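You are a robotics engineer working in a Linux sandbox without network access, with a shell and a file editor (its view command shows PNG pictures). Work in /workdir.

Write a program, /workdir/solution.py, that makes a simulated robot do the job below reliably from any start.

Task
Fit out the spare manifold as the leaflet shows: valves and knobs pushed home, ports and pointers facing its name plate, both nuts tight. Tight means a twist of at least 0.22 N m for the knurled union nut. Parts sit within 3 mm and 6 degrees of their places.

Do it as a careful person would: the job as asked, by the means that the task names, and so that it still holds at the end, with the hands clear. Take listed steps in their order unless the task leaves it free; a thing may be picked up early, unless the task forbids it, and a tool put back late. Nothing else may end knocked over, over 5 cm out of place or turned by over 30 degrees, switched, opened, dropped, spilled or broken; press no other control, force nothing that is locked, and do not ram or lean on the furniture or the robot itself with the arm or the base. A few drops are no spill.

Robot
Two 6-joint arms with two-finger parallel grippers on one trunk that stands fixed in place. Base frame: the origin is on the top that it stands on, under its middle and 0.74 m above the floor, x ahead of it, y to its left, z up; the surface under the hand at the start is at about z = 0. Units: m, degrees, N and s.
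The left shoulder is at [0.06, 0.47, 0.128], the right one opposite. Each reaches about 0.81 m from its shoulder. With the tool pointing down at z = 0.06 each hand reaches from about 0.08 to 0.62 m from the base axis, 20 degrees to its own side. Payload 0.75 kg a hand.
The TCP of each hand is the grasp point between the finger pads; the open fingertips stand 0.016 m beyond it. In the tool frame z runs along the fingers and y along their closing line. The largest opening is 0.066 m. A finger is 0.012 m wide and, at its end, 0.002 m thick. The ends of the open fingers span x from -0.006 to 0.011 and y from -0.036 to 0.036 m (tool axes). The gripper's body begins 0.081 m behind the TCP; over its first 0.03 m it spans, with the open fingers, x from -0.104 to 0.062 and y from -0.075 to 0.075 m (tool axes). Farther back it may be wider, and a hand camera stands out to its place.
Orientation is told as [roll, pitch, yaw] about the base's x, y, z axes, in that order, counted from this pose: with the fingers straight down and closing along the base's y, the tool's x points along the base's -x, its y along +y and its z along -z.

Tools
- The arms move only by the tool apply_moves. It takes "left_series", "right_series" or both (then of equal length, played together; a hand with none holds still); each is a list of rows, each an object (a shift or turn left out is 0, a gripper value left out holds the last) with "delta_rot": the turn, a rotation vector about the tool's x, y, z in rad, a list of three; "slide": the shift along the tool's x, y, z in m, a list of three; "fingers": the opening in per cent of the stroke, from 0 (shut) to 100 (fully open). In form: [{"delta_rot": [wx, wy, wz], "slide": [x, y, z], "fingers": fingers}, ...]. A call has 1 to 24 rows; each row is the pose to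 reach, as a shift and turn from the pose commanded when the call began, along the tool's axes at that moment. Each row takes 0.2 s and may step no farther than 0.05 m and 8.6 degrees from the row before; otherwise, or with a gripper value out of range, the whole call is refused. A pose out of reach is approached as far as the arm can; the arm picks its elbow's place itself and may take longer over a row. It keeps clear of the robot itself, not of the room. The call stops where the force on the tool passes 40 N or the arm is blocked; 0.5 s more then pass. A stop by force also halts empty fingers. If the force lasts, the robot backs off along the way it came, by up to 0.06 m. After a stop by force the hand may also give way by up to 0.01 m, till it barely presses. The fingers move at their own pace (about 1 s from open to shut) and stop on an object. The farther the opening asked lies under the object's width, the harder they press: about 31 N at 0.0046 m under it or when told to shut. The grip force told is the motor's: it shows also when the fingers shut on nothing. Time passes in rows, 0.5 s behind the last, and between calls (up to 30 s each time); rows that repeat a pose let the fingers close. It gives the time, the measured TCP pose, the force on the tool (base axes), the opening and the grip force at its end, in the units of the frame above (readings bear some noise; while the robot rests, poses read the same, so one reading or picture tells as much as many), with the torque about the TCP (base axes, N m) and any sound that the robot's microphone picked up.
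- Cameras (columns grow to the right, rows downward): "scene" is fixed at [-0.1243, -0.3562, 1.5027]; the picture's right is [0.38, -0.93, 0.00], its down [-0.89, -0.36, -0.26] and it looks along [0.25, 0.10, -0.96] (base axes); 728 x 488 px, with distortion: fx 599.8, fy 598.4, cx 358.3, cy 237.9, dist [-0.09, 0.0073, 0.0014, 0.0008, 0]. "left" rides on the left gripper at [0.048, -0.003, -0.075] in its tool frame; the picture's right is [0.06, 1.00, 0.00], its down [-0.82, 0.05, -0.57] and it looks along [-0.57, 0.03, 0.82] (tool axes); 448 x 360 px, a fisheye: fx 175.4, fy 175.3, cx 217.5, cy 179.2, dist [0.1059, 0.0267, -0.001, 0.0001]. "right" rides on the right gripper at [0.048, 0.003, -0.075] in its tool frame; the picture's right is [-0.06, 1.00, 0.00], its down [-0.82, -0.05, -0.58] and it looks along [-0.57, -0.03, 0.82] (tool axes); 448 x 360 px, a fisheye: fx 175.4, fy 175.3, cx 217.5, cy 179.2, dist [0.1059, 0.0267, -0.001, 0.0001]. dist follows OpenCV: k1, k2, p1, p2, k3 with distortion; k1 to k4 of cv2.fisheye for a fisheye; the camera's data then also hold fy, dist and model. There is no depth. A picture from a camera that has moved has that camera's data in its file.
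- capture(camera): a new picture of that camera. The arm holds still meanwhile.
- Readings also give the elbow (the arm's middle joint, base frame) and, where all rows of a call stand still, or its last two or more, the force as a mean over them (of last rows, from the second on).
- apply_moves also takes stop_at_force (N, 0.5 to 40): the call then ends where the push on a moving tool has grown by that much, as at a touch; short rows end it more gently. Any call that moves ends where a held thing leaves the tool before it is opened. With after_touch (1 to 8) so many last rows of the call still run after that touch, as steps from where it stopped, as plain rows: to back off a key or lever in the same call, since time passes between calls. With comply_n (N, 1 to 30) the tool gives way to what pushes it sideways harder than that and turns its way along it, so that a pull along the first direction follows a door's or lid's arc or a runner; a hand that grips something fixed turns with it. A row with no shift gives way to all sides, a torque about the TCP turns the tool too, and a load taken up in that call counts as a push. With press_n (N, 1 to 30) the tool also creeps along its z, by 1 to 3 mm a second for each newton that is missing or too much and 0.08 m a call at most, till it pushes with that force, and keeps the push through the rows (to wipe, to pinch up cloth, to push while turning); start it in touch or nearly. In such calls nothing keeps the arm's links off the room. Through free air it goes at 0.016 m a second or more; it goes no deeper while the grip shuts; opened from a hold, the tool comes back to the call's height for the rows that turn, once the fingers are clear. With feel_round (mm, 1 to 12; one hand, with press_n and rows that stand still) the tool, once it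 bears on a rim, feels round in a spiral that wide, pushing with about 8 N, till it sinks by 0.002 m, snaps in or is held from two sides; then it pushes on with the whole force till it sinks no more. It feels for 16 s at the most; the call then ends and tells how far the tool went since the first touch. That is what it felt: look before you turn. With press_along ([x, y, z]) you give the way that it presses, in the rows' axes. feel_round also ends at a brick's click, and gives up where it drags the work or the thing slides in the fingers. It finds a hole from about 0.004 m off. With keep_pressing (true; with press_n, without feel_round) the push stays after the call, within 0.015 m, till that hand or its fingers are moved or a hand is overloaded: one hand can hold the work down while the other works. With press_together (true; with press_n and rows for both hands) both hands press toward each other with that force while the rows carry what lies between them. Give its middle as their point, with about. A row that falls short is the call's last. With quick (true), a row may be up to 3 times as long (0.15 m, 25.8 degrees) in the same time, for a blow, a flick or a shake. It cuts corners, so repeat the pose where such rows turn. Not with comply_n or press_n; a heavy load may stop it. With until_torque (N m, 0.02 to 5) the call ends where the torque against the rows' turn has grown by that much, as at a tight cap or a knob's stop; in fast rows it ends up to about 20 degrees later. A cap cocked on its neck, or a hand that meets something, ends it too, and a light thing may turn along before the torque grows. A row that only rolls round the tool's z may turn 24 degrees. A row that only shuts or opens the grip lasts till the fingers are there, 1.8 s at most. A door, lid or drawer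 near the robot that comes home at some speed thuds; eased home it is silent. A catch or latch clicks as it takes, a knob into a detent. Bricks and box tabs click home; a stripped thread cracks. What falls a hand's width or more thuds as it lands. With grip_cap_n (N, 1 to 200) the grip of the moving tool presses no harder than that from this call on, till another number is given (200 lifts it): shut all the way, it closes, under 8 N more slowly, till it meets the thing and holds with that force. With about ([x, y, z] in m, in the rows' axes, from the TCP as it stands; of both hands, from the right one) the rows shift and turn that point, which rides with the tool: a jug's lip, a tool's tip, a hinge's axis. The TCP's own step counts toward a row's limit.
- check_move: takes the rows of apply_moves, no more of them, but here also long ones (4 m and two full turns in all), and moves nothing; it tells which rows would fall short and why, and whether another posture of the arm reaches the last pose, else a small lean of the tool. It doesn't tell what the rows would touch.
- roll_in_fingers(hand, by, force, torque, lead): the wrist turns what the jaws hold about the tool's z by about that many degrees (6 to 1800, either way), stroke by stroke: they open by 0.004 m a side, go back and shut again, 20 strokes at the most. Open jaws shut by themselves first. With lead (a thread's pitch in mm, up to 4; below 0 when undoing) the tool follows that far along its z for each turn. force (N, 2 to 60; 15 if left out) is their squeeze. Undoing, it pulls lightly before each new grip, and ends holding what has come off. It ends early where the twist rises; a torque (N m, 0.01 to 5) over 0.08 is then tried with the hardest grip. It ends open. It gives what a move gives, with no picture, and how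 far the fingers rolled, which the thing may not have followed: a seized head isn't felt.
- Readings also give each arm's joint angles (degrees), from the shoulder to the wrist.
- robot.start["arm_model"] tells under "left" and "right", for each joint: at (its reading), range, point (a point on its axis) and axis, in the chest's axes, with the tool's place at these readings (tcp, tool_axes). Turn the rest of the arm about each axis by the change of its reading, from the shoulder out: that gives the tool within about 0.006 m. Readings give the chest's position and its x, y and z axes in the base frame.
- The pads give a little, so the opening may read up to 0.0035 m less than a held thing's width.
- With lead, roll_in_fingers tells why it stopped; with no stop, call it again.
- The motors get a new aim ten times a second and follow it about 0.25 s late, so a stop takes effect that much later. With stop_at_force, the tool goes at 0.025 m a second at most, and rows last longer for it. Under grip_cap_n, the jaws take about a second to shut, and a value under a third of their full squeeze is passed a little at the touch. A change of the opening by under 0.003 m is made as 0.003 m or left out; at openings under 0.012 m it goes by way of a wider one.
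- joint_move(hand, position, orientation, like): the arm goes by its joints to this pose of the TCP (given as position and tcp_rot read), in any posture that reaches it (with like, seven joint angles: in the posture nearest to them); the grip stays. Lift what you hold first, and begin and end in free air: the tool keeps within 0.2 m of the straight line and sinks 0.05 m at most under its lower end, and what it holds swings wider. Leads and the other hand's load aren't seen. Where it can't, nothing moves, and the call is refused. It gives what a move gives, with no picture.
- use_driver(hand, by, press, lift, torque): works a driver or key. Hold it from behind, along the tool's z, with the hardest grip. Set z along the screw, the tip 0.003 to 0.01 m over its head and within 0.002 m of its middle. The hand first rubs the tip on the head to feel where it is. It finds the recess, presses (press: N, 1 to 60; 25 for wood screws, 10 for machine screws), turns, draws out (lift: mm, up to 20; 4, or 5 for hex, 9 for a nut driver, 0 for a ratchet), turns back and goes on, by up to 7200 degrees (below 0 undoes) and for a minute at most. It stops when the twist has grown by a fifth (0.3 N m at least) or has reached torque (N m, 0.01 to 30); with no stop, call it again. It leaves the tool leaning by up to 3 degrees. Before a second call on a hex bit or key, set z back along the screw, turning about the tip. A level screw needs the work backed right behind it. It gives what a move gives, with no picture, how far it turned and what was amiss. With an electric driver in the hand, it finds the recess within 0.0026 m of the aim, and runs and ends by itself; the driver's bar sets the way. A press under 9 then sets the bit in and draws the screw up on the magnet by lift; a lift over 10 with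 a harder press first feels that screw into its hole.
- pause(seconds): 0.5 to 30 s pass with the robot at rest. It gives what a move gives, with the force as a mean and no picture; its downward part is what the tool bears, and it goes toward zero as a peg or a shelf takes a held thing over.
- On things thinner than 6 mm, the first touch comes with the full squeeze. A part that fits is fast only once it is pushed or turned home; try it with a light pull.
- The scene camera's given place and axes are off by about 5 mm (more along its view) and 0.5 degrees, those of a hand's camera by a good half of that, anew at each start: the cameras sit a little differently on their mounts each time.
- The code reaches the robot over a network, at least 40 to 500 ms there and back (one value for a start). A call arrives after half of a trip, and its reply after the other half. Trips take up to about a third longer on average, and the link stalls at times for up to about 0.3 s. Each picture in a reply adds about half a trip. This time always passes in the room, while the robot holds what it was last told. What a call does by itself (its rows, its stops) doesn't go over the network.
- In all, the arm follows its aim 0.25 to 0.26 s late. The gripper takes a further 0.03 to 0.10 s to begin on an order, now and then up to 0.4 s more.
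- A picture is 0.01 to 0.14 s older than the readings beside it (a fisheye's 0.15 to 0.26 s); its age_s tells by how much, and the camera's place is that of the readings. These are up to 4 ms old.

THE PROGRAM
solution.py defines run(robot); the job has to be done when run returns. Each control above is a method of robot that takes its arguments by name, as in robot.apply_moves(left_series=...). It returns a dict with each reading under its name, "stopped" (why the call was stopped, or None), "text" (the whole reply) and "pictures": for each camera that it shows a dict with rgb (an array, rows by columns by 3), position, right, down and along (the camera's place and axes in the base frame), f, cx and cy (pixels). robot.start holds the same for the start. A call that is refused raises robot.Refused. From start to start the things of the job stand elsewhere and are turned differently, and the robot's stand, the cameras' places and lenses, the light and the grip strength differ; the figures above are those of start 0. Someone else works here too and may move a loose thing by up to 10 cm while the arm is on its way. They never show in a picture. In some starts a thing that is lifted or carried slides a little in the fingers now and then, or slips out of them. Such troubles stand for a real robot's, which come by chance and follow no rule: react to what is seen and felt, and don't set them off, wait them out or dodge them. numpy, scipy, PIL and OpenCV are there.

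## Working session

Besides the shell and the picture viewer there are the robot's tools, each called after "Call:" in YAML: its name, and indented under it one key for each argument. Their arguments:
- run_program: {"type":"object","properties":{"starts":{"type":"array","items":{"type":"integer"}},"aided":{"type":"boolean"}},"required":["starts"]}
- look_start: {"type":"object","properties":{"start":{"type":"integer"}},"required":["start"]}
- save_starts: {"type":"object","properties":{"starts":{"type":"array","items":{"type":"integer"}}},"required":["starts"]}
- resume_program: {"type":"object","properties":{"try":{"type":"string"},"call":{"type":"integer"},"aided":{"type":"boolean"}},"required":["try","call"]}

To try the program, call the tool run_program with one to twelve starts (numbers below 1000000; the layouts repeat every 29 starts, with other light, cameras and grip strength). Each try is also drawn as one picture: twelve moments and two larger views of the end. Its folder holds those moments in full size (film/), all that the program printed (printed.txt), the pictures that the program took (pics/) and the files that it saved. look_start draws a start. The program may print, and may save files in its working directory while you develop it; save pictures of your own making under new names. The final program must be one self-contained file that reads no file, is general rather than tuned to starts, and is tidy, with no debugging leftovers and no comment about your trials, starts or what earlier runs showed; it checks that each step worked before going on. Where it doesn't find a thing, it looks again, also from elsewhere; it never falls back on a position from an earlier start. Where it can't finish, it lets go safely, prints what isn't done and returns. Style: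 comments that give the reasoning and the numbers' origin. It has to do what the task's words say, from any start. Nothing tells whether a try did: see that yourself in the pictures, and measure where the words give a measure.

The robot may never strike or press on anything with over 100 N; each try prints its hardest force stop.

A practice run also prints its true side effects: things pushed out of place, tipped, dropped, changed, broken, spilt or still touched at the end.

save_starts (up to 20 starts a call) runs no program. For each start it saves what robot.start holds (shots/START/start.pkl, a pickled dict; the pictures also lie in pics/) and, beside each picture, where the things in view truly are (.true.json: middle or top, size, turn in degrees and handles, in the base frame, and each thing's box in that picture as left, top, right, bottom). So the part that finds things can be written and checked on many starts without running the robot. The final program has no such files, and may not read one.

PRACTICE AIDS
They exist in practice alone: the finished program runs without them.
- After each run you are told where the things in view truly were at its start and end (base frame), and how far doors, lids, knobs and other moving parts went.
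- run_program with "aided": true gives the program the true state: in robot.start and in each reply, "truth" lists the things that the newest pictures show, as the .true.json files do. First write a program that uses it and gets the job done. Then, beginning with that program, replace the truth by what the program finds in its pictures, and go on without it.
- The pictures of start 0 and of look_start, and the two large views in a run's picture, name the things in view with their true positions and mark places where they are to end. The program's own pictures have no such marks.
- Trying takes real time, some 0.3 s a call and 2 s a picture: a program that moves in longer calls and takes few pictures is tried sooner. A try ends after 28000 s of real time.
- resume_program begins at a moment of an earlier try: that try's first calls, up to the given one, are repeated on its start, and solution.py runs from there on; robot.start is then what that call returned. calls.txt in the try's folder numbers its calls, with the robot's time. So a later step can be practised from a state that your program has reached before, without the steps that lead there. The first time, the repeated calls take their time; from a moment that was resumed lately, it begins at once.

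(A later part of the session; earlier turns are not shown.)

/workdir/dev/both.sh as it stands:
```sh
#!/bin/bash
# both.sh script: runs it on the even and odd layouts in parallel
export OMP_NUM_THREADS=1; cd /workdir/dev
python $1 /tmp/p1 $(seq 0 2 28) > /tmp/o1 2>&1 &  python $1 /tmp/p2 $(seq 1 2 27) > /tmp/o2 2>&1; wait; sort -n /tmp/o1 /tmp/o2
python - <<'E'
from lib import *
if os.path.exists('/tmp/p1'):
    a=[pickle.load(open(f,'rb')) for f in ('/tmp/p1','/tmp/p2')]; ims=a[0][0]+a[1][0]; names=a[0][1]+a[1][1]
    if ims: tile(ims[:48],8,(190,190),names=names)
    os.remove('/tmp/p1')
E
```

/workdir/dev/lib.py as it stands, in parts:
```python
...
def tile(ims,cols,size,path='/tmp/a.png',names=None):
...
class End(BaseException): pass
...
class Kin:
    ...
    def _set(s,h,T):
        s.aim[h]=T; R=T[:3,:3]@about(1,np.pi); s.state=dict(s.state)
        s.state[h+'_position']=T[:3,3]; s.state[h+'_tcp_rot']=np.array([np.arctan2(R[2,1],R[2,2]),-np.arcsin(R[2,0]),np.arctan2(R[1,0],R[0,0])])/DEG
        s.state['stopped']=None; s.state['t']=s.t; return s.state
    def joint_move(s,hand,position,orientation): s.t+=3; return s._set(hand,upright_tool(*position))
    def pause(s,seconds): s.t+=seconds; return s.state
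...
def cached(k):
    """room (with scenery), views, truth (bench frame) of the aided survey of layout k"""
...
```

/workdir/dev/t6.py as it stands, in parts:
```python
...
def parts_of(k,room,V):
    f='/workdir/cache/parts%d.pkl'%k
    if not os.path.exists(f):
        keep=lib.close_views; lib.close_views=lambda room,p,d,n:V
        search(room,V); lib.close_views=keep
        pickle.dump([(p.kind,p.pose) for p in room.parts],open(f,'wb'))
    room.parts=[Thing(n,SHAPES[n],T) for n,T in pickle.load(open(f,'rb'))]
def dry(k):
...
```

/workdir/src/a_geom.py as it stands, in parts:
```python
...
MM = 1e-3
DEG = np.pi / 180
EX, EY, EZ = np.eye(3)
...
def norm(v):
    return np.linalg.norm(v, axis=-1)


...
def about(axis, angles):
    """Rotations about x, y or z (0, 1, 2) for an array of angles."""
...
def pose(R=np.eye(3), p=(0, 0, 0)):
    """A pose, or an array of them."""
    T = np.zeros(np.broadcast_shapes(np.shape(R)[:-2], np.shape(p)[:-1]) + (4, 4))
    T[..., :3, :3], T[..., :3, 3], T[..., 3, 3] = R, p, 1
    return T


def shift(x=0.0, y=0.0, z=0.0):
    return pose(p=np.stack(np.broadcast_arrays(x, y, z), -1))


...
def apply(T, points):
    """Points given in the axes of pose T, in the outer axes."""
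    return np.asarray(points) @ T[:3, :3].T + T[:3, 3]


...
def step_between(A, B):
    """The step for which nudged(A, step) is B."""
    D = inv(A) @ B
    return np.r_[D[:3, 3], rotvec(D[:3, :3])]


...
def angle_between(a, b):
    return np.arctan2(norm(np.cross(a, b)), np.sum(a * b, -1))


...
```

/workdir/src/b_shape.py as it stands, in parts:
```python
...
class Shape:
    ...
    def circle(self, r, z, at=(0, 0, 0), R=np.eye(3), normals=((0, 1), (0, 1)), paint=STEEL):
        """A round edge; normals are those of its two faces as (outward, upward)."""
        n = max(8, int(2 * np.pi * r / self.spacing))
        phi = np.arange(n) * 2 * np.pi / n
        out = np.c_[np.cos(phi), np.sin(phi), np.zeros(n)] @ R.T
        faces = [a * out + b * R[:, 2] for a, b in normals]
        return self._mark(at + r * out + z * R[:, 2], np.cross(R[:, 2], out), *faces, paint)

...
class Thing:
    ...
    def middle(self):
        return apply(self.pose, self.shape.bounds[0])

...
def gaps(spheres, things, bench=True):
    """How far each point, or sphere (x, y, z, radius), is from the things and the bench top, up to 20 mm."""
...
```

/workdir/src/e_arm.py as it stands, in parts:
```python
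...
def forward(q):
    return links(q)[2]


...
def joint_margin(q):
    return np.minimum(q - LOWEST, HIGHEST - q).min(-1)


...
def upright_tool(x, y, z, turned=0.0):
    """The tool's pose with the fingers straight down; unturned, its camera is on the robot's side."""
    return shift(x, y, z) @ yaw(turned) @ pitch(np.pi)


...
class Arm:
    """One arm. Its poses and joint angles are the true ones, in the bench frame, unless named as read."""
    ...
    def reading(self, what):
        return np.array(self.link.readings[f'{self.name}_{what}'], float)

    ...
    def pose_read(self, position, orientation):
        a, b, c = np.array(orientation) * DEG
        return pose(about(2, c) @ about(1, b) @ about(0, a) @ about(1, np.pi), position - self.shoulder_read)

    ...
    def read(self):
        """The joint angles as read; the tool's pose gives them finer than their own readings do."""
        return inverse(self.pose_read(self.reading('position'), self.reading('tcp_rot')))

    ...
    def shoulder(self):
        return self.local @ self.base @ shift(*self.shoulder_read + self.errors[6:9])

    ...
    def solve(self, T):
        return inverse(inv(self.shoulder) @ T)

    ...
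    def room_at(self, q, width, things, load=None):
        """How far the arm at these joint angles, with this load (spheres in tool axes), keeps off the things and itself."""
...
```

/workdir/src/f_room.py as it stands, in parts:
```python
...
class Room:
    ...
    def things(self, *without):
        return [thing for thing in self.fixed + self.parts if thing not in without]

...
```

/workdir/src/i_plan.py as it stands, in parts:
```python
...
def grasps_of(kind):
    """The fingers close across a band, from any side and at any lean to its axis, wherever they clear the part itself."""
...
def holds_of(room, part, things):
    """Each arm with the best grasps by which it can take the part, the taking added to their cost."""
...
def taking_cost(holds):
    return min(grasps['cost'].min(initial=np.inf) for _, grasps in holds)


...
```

```bash
cd /workdir/dev; export OMP_NUM_THREADS=1
cat > /tmp/dbg.py <<'E'
import sys; sys.path.insert(0,'/workdir/dev')
import t6, traceback
from lib import *
S=Arm.send
def send(self,aims,width=None,**o):
    r=S(self,aims,width,**o)
    a=self.pose_read(self.reading('position'),self.reading('tcp_rot'))
    d=step_between(a,self.aim); d2=step_between(self.aim,aims[-1]); d3=step_between(a,forward(self.read))
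    print(self.name,len(aims),'%.1e %.1e %.1e'%(abs(d).max(),abs(d2).max(),abs(d3).max()),self.read/DEG)
    if abs(d).max()>1e-3 or abs(d3).max()>1e-3: traceback.print_stack(); sys.exit()
    return r
Arm.send=send
t6.dry(0)
E
python /tmp/dbg.py 2>&1 | tail -30
```

```text
right 9 1.1e-16 4.7e-16 5.6e-17 [ 74.86   0.61 116.28  16.68  69.58 -63.94]
right 16 1.1e-16 2.8e-17 8.3e-17 [ 81.51   1.83 120.29   8.61  69.55  48.21]
right 2 1.7e-16 2.8e-17 1.1e-16 [ 82.22   3.66 123.09   9.14  64.89  47.9 ]
right 4 1.1e-16 5.6e-17 8.3e-17 [ 83.24   6.84 126.48  10.1   58.3   47.27]
right 1 1.1e-16 0.0e+00 8.3e-17 [ 83.24   6.84 126.48  10.1   58.3   47.27]
right 6 1.4e-16 5.6e-17 5.6e-17 [ 83.24   0.46 122.73   9.06  68.23  49.53]
right 5 1.7e-16 1.1e-16 5.6e-17 [83.24  6.37 84.83  8.36 99.7  55.39]
right 24 1.8e-16 1.0e-16 1.1e-16 [  42.25   44.99   70.27   66.4   100.01 -115.25]
right 1 1.3e-16 1.1e-16 1.3e-16 [  42.25   45.75   70.49   66.25   99.64 -116.18]
right 3 1.6e-16 5.6e-17 1.1e-16 [  42.25   46.64   70.69   66.1    99.24 -117.19]
right 2 1.9e-16 3.5e-22 7.6e-17 [  42.25   47.35   70.8    65.98   98.93 -117.96]
right 2 1.3e-16 5.6e-17 2.2e-16 [  42.25   47.79   70.85   65.91   98.75 -118.43]
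right 1 1.3e-16 0.0e+00 2.2e-16 [  42.25   47.79   70.85   65.91   98.75 -118.43]
right 6 1.4e-16 5.9e-17 1.0e-16 [  36.92   50.24   62.96   64.2   105.28 -115.24]
right 3 1.1e-16 5.6e-17 5.6e-17 [  36.92   41.79   62.87   66.51  108.59 -107.02]
right 7 1.3e-16 5.6e-17 5.6e-17 [ 47.83  28.89  65.21  33.17  94.54 -98.45]
right 15 8.3e-17 5.6e-17 2.8e-17 [64.63 30.58 49.82 -1.9  99.97  8.46]
right 2 1.0e-16 2.8e-17 2.8e-17 [64.63 29.65 57.72 -1.9  93.    8.46]
right 3 1.1e-16 5.6e-17 1.1e-16 [64.63 29.62 61.97 -1.9  88.78  8.46]
right 1 1.1e-16 0.0e+00 1.1e-16 [64.63 29.62 61.97 -1.9  88.78  8.46]
right 11 1.1e-16 2.8e-17 8.3e-17 [64.63 29.62 61.97 -1.9  88.78 68.46]
right 1 1.1e-16 0.0e+00 8.3e-17 [64.63 29.62 61.97 -1.9  88.78 68.46]
right 6 1.1e-16 1.1e-23 2.8e-17 [64.63 30.58 49.82 -1.9  99.97 68.46]
right 11 1.1e-16 2.0e-20 2.8e-17 [ 68.42   0.39 106.32  -9.39  38.14  16.73]
right 19 1.1e-16 5.6e-17 5.6e-17 [  65.04   30.86   46.62   -1.9   102.89 -111.12]
right 3 1.0e-16 3.5e-17 5.6e-17 [  65.04   29.18   59.06   -1.9    92.12 -111.12]
right 1 1.0e-16 2.8e-17 1.1e-16 [  65.04   29.16   60.06   -1.9    91.15 -111.12]
right 9 1.0e-16 0.0e+00 1.1e-16 [  65.04   29.16   60.06   -1.9    91.15 -111.12]
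right 6 1.1e-16 5.6e-17 8.3e-17 [  65.41   36.97   27.54   -2.11  115.86 -111.64]
right 31 2.5e+00 1.1e-16 1.1e-16 [ 47.36  38.52  47.66  35.08 103.42 -96.65]
```

```bash
cd /workdir/dev; export OMP_NUM_THREADS=1
python - <<'E'
p='lib.py'; s=open(p).read()
s=s.replace("s.t+=3; return s._set(hand,upright_tool(*position))","s.t+=3; a,b,c=np.array(orientation)*DEG; return s._set(hand,pose(about(2,c)@about(1,b)@about(0,a)@about(1,np.pi),position))")
open(p,'w').write(s)
E
time python t6.py all 0
```

```text
0 moves 18 t 860 calls 423 cpu 26   riL(-5,204|h0 l0 c2.0)>0.5 STAGE(-110,152,0.0) riL(-106,353|h0 l0 c0.3)>0.7 riR(-110,152|h0 l0 c0.5)>0.7 niR(-79,96|h25 l90 c1.0)>0.9 plR(-195,224|h25 l15 c0.1)>0.0 nuR(161,83|h15 l15 c0.1)>1.5 nuR(59,-63|h15 l0 c0.0)>1.1 vaR(-212,-50|h14 l75 c0.4)>0.7 vaR(83,-467|h14 l75 c0.3)>0.7 vaR(-77,-458|h14 l60 c0.9)>0.5 vaR(-73,-81|h14 l105 c0.4)>0.1 STAGE(136,-101,5.2) vaR(136,-101|h14 l60 c0.5)>2.0 knL(110,451|h7 l90 c1.0)>1.0 knL(-157,283|h7 l60 c2.5)>0.6 knR(-108,21|h-12 l90 c2.1)>0.0 STAGE(151,-146,3.5) knR(151,-146|h7 l75 c0.9)>0.7 knR(228,158|h-12 l120 c2.0)>0.2 STAGE(124,-57,3.7) knR(124,-57|h7 l75 c0.9)>0.8
real	0m26.431s
user	0m25.592s
sys	0m0.766s
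```

```bash
cd /workdir/dev; time ./both.sh t6.py
```

```text
0 moves 18 t 860 calls 423 cpu 27   riL(-5,204|h0 l0 c2.0)>0.5 STAGE(-110,152,0.0) vaR(-73,-81|h14 l105 c0.4)>0.1 STAGE(136,-101,5.2) knR(-108,21|h-12 l90 c2.1)>0.0 STAGE(151,-146,3.5) knR(228,158|h-12 l120 c2.0)>0.2 STAGE(124,-57,3.7)
1 moves 23 t 899 calls 436 cpu 38   vaL(-54,-43|h14 l90 c0.8)>0.0 STAGE(-107,-46,0.0) riL(167,146|h0 l0 c0.3)>0.5 STAGE(-139,58,3.2) knL(-89,335|h-12 l90 c2.1)>0.1 STAGE(-197,86,4.1) knL(-52,221|h-12 l105 c1.9)>0.1 STAGE(-208,-81,3.6) !!knob 4: the right arm finds no way !!knob 4: the right arm finds no way !!knob 4: the right arm finds no way !!knob 4: the right arm finds no way>0.3 STAGE(-195,-180,3.6)
2 moves 16 t 759 calls 379 cpu 24   knR(75,-29|h-12 l90 c2.2)>0.0 STAGE(123,-56,3.5) knR(99,54|h-12 l105 c2.0)>0.1 STAGE(-169,4,3.7)
3 moves 18 t 884 calls 426 cpu 32   riL(185,440|h0 l0 c0.4)>0.5 STAGE(-163,221,3.2) riL(122,406|h0 l0 c0.4)>0.5 STAGE(-156,238,3.2) vaR(-124,-377|h14 l105 c0.4)>0.1 STAGE(162,48,5.3) knR(26,311|h-12 l90 c2.2)>0.1 STAGE(116,-25,4.1)
4 moves 30 t 718 calls 360 cpu 25 LEFT ['valve 4', 'knob 4'] riL(103,173|h0 l0 c0.4)>0.5 STAGE(-165,28,3.2) !!valve 4: no hand can take the valve and set it down !!valve 4: no hand can take the valve and set it down !!valve 4: no hand can take the valve and set it down !!valve 4: no hand can take the valve and set it down !!valve 4: no hand can take the valve and set it down !!valve 4: no hand can take the valve and set it down !!valve 4: no hand can take the valve and set it down !!valve 4: no hand can take the valve and set it down !!valve 4: no hand can take the valve and set it down !!valve 4: no hand can take the valve and set it down !!valve 4: no hand can take the valve and set it down
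5 moves 17 t 830 calls 408 cpu 27   vaR(-78,-141|h14 l90 c0.4)>0.0 STAGE(-240,-15,5.2) knR(69,20|h-12 l105 c2.2)>0.1 STAGE(149,-29,3.6) knL(205,294|h-12 l105 c1.9)>0.0 STAGE(-115,159,3.7)
6 moves 28 t 705 calls 341 cpu 17 LEFT ['right centring ring', 'blanking plug', 'right union nut'] !!right centring ring: no hand can take the ring and set it down !!right centring ring: no hand can take the ring and set it down !!right centring ring: no hand can take the ring and set it down !!right centring ring: no hand can take the ring and set it down !!right centring ring: no hand can take the ring and set it down !!right centring ring: no hand can take the ring and set it down !!right centring ring: no hand can take the ring and set it down !!right centring ring: no hand can take the ring and set it down !!right centring ring: no hand can take the ring and set it down !!right centring ring: no hand can take the ring and set it down !!right centring ring: no hand can take the ring and set it down !!right centring ring: no hand can take the ring and set it down
7 moves 29 t 764 calls 367 cpu 24 LEFT ['valve 4', 'knob 4'] nuL(328,265|h15 l30 c1.9)>0.1 STAGE(-153,83,3.1) !!valve 4: no hand can take the valve and set it down !!valve 4: no hand can take the valve and set it down !!valve 4: no hand can take the valve and set it down !!valve 4: no hand can take the valve and set it down !!valve 4: no hand can take the valve and set it down !!valve 4: no hand can take the valve and set it down !!valve 4: no hand can take the valve and set it down !!valve 4: no hand can take the valve and set it down !!valve 4: no hand can take the valve and set it down !!valve 4: no hand can take the valve and set it down !!valve 4: no hand can take the valve and set it down
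8 moves 16 t 846 calls 407 cpu 21   riR(-96,-8|h0 l0 c0.3)>0.5 STAGE(-159,-217,0.0) knL(270,292|h-12 l105 c1.9)>0.1 STAGE(-217,172,3.7)
9 moves 30 t 732 calls 354 cpu 21 LEFT ['right centring ring', 'blanking plug', 'right union nut'] !!right centring ring: no hand can take the ring and set it down !!right centring ring: no hand can take the ring and set it down !!right centring ring: no hand can take the ring and set it down !!right centring ring: no hand can take the ring and set it down !!right centring ring: no hand can take the ring and set it down !!right centring ring: no hand can take the ring and set it down !!right centring ring: no hand can take the ring and set it down !!right centring ring: no hand can take the ring and set it down !!right centring ring: no hand can take the ring and set it down !!right centring ring: no hand can take the ring and set it down !!right centring ring: no hand can take the ring and set it down !!right centring ring: no hand can take the ring and set it down
10 moves 16 t 819 calls 401 cpu 20   knL(76,97|h-12 l90 c2.4)>0.2 STAGE(139,89,3.6) knL(125,444|h-12 l105 c1.8)>0.1 STAGE(118,7,3.6)
11 moves 22 t 845 calls 415 cpu 31   knR(-81,-6|h-12 l90 c2.1)>0.0 STAGE(-146,103,0.0) riL(107,69|h0 l0 c0.4)>0.5 STAGE(-89,31,3.2) !!valve 4: the right arm finds no way !!valve 4: the right arm finds no way !!valve 4: the right arm finds no way !!valve 4: the right arm finds no way>2.1 STAGE(164,-108,5.3) knR(188,102|h-12 l135 c2.1)>0.3 STAGE(-231,-142,3.6)
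12 moves 17 t 815 calls 401 cpu 25   riR(-53,79|h0 l0 c1.2)>0.5 STAGE(-162,-17,0.0) knL(57,372|h7 l105 c1.0)>0.7 STAGE(-184,-47,3.6) knR(177,179|h-12 l120 c2.1)>0.2 STAGE(151,-146,3.7)
13 moves 16 t 819 calls 393 cpu 21   knL(117,25|h7 l90 c1.1)>0.4 STAGE(-120,-56,3.6) knL(-182,193|h-12 l105 c1.8)>0.1 STAGE(118,19,3.6)
14 moves 16 t 845 calls 403 cpu 20   knR(137,71|h7 l105 c1.1)>0.6 STAGE(-187,-241,3.5) knL(50,62|h-12 l120 c2.3)>0.2 STAGE(178,-15,3.5)
15 moves 19 t 920 calls 441 cpu 26   vaR(79,-69|h14 l90 c0.7)>0.0 STAGE(-143,-100,5.4) knL(303,312|h-12 l105 c1.9)>0.1 STAGE(-150,320,4.5) knL(271,249|h-12 l105 c1.8)>0.1 STAGE(-176,-41,3.7) !!knob 4: the left arm finds no way>1.5 STAGE(-129,49,3.7)
16 moves 29 t 700 calls 344 cpu 18 LEFT ['right centring ring', 'blanking plug', 'right union nut'] !!right centring ring: no hand can take the ring and set it down !!right centring ring: no hand can take the ring and set it down !!right centring ring: no hand can take the ring and set it down !!right centring ring: no hand can take the ring and set it down !!right centring ring: no hand can take the ring and set it down !!right centring ring: no hand can take the ring and set it down !!right centring ring: no hand can take the ring and set it down !!right centring ring: no hand can take the ring and set it down !!right centring ring: no hand can take the ring and set it down !!right centring ring: no hand can take the ring and set it down !!right centring ring: no hand can take the ring and set it down !!right centring ring: no hand can take the ring and set it down
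17 moves 18 t 848 calls 416 cpu 31   riR(-97,-24|h0 l0 c0.1)>0.5 STAGE(-159,-171,0.0) riR(167,-6|h0 l0 c0.4)>0.5 STAGE(-144,75,3.2) knL(203,136|h7 l90 c1.2)>0.3 STAGE(185,90,3.7) knL(81,128|h-12 l105 c2.1)>0.3 STAGE(105,102,3.6)
18 moves 17 t 836 calls 413 cpu 25   riL(107,56|h0 l0 c0.6)>0.5 STAGE(-161,-55,3.2) knL(103,115|h-12 l105 c1.9)>0.1 STAGE(-114,-101,4.2) knR(-127,37|h-12 l90 c2.6)>0.0 STAGE(153,-285,3.5)
19 moves 16 t 820 calls 406 cpu 20   riL(-258,239|h0 l0 c0.5)>0.5 STAGE(-117,130,3.2) knR(182,29|h-12 l105 c1.9)>0.1 STAGE(191,-156,3.7)
20 moves 16 t 828 calls 401 cpu 22   riL(-207,308|h0 l0 c0.2)>0.5 STAGE(-131,113,3.2) vaR(-67,-23|h14 l120 c0.6)>0.2 STAGE(-171,-120,5.3)
21 moves 16 t 848 calls 414 cpu 17   riL(278,265|h0 l0 c2.4)>0.5 STAGE(-177,-61,3.2) knL(88,5|h7 l90 c1.3)>0.3 STAGE(-194,-74,3.6)
22 moves 18 t 859 calls 424 cpu 27   vaR(-88,-73|h14 l75 c0.3)>0.0 STAGE(-174,-1,0.0) riR(54,116|h0 l0 c0.8)>0.5 STAGE(-121,-103,0.0) knR(-126,251|h-12 l105 c1.8)>0.1 STAGE(151,-146,3.5) knL(8,225|h-12 l105 c2.6)>0.1 STAGE(-195,251,3.7)
23 moves 18 t 909 calls 442 cpu 27   riL(-189,235|h0 l0 c0.7)>0.5 STAGE(-165,65,3.2) knL(-78,224|h-12 l120 c2.0)>0.2 STAGE(-216,-11,4.3) knL(87,163|h-12 l105 c1.9)>0.0 STAGE(-176,-41,3.6) knL(226,297|h-12 l90 c2.2)>0.0 STAGE(-195,204,3.6)
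24 moves 19 t 901 calls 442 cpu 31   riL(142,181|h0 l0 c0.5)>0.5 STAGE(-108,3,3.2) riL(-108,3|h0 l0 c0.5)>0.5 STAGE(190,418,0.0) riL(190,418|h0 l0 c0.5)>0.5 STAGE(-131,-66,3.2) knL(84,123|h7 l90 c1.1)>0.2 STAGE(-117,-119,3.6) knL(80,29|h-12 l105 c1.9)>0.1 STAGE(161,35,3.5)
25 moves 16 t 773 calls 392 cpu 21   knL(131,431|h-12 l105 c1.9)>0.1 STAGE(-142,392,4.3) knR(20,223|h-12 l105 c2.9)>0.1 STAGE(84,-188,4.1)
26 moves 18 t 874 calls 429 cpu 25   riL(108,394|h0 l0 c0.6)>0.5 STAGE(-120,-56,3.2) knL(131,92|h-12 l105 c1.9)>0.1 STAGE(-217,172,3.7) knL(-111,116|h-12 l105 c1.9)>0.1 STAGE(167,10,3.6) knL(70,83|h-12 l120 c2.1)>0.1 STAGE(175,-45,3.6)
27 moves 29 t 687 calls 339 cpu 18 LEFT ['right centring ring', 'blanking plug', 'right union nut'] !!right centring ring: no hand can take the ring and set it down !!right centring ring: no hand can take the ring and set it down !!right centring ring: no hand can take the ring and set it down !!right centring ring: no hand can take the ring and set it down !!right centring ring: no hand can take the ring and set it down !!right centring ring: no hand can take the ring and set it down !!right centring ring: no hand can take the ring and set it down !!right centring ring: no hand can take the ring and set it down !!right centring ring: no hand can take the ring and set it down !!right centring ring: no hand can take the ring and set it down !!right centring ring: no hand can take the ring and set it down !!right centring ring: no hand can take the ring and set it down
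28 moves 19 t 897 calls 437 cpu 37   knL(82,48|h-12 l90 c2.1)>0.0 STAGE(112,65,0.0) riL(-43,127|h0 l0 c0.1)>0.5 STAGE(-224,302,0.0) plL(103,403|h25 l0 c0.0)>0.0 STAGE(-90,52,2.0) knL(131,198|h7 l150 c0.9)>2.1 STAGE(-238,286,4.7) knR(112,65|h7 l105 c0.9)>0.6 STAGE(-230,-284,3.6)
real	8m39.036s
user	16m46.626s
sys	0m5.644s
```

```bash
cd /workdir/dev; export OMP_NUM_THREADS=1
cat >> lib.py <<'E'
def plan_view(room,extra=(),s=1000):
    im=np.full((int(.9*s),int(1.5*s),3),255,np.uint8)
    px=lambda P:np.c_[(.75-P[:,1])*s,(.5-P[:,0])*s].astype(int)
    for t in room.things()+list(extra):
        col={'valve':(0,0,0),'nut':(255,0,0),'knob':(0,160,200),'ring':(0,0,255),'plug':(0,0,160),'nipple':(0,160,0)}.get(t.kind,(150,150,150))
        for u in px(apply(t.pose,t.shape.marks[:,:3])): cv2.circle(im,tuple(map(int,u)),1,col,-1)
    for a in room.arms: cv2.circle(im,tuple(map(int,px(a.shoulder[None,:3,3])[0])),int(.6*s),(200,200,255),1)
    return im
E
cat > t7.py <<'E'
import t6
from lib import *
ims=[];ks=[4,7,6,9,16,27]
for k in ks:
    room,V,tr=cached(k); t6.parts_of(k,room,V)
    for p in room.parts:
        h=holds_of(room,p,room.things(p)); c=taking_cost(h)
        if c>4: print(k,p.kind,p.middle*1e3,'tilt %.0f'%(angle_between(p.pose[:3,2],EZ)/DEG),c,[(t.kind,round(gaps(p.skin,[t],False).min()*1e3,1)) for t in room.things(p) if gaps(p.skin,[t],False).min()<.019],[norm(p.middle-a.shoulder[:3,3]) for a in room.arms])
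    ims.append(plan_view(room))
tile(ims,2,(750,450),names=ks)
E
python t7.py
```

```text
6 ring [ 66.04 384.26   3.32] tilt 13 inf [] [np.float64(0.3380973691912204), np.float64(0.8878172862936878)]
9 ring [156.06 385.55   3.2 ] tilt 10 inf [] [np.float64(0.4128922267607606), np.float64(0.9269740063865946)]
16 ring [199.99  59.8    7.26] tilt 1 inf [] [np.float64(0.6153116836504529), np.float64(0.6730142925675605)]
27 ring [86.52 63.78  3.23] tilt 10 inf [] [np.float64(0.5342333287341111), np.float64(0.6159612819337574)]
```

View /tmp/a.png

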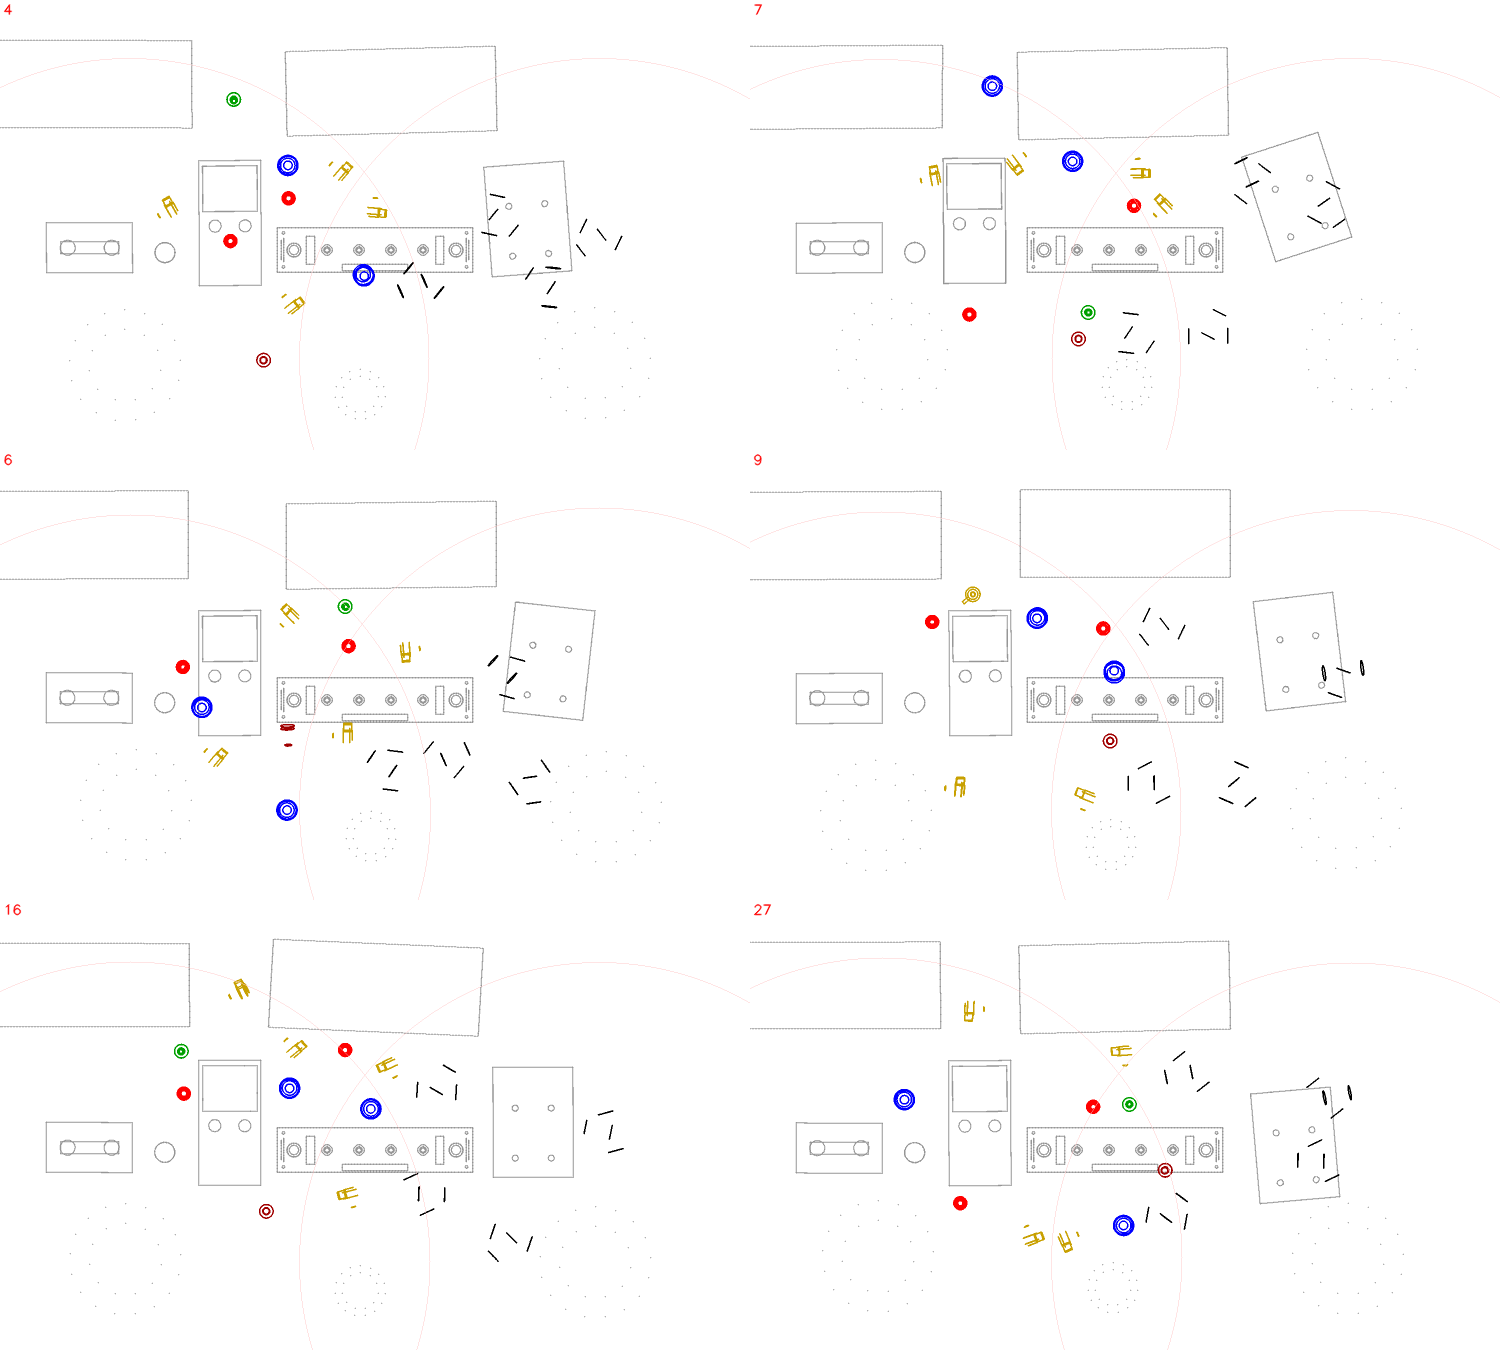

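```bash
cd /workdir/dev; export OMP_NUM_THREADS=1
cat > t7.py <<'E'
import t6,lib
from lib import *
def why(arm,part,things):
    g=grasps_of(part.kind); tools=part.pose@g['pose']; w=g['width']+NARROW
    m=tools[:,2,2]<.05; a=[m.sum()]; q=arm.solve(tools); m&=joint_margin(q)>0; a.append(m.sum())
    m&=arm.room_at(q,w,things)>.3*MM; a.append(m.sum())
    way=np.concatenate([tools[:,None]@shift(z=-BACK*np.array([0.07,0.25,0.6,1])),shift(z=LIFT*np.array([0.4,1]))@tools[:,None]],1); Q=arm.solve(way)
    a.append((m[:,None]&(joint_margin(Q)>0)).sum(0)); a.append((m[:,None]&(arm.room_at(Q,w[:,None],things)>.3*MM)).sum(0)); return a
room,V,tr=cached(16); t6.parts_of(16,room,V)
for p in room.parts:
    if p.kind=='ring' and p.middle[0]>.19: print([why(a,p,room.things(p)) for a in room.arms])
MOVE=lib.move
def move(room,part,planner):
    try: return MOVE(room,part,planner)
    except Trouble as e:
        print(e,part.kind,part.middle*1e3,part.pose[2,:3],[why(a,part,room.things(part)) for a in room.arms])
        for a,g in holds_of(room,part,room.things(part)): print(a.name,len(g),g['cost'][:5],g['height'][:5]*1e3,[(part.pose@x)[:3,2] for x in g['pose'][:3]])
        raise End()
for k in (4,7):
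    saved=dict(lib.__dict__); lib.move=move
    try: t6.dry(k)
    except End: pass
    lib.__dict__.update(saved); lib.__dict__.pop('print')
E
sed -i 's/^def why/import builtins; print=builtins.print\ndef why/' t7.py; python t7.py
```

```text
[[np.int64(24), np.int64(0), np.int64(0), array([0, 0, 0, 0, 0, 0]), array([0, 0, 0, 0, 0, 0])], [np.int64(24), np.int64(0), np.int64(0), array([0, 0, 0, 0, 0, 0]), array([0, 0, 0, 0, 0, 0])]]
no hand can take the valve and set it down valve [  66.16 -255.14   20.43] [-0.01  1.    0.01] [[np.int64(390), np.int64(0), np.int64(0), array([0, 0, 0, 0, 0, 0]), array([0, 0, 0, 0, 0, 0])], [np.int64(390), np.int64(251), np.int64(1), array([1, 1, 1, 1, 1, 1]), array([1, 1, 1, 1, 1, 1])]]
left 0 [] [] []
right 1 [3.57] [70.] [array([-0.58, -0.31, -0.75])]
no hand can take the valve and set it down valve [-168.43  -25.64   14.2 ] [ 0.    1.   -0.01] [[np.int64(390), np.int64(192), np.int64(1), array([1, 1, 1, 1, 1, 1]), array([1, 0, 0, 0, 0, 1])], [np.int64(390), np.int64(226), np.int64(1), array([1, 1, 1, 1, 1, 1]), array([1, 0, 0, 0, 0, 1])]]
left 0 [] [] []
right 0 [] [] []
```

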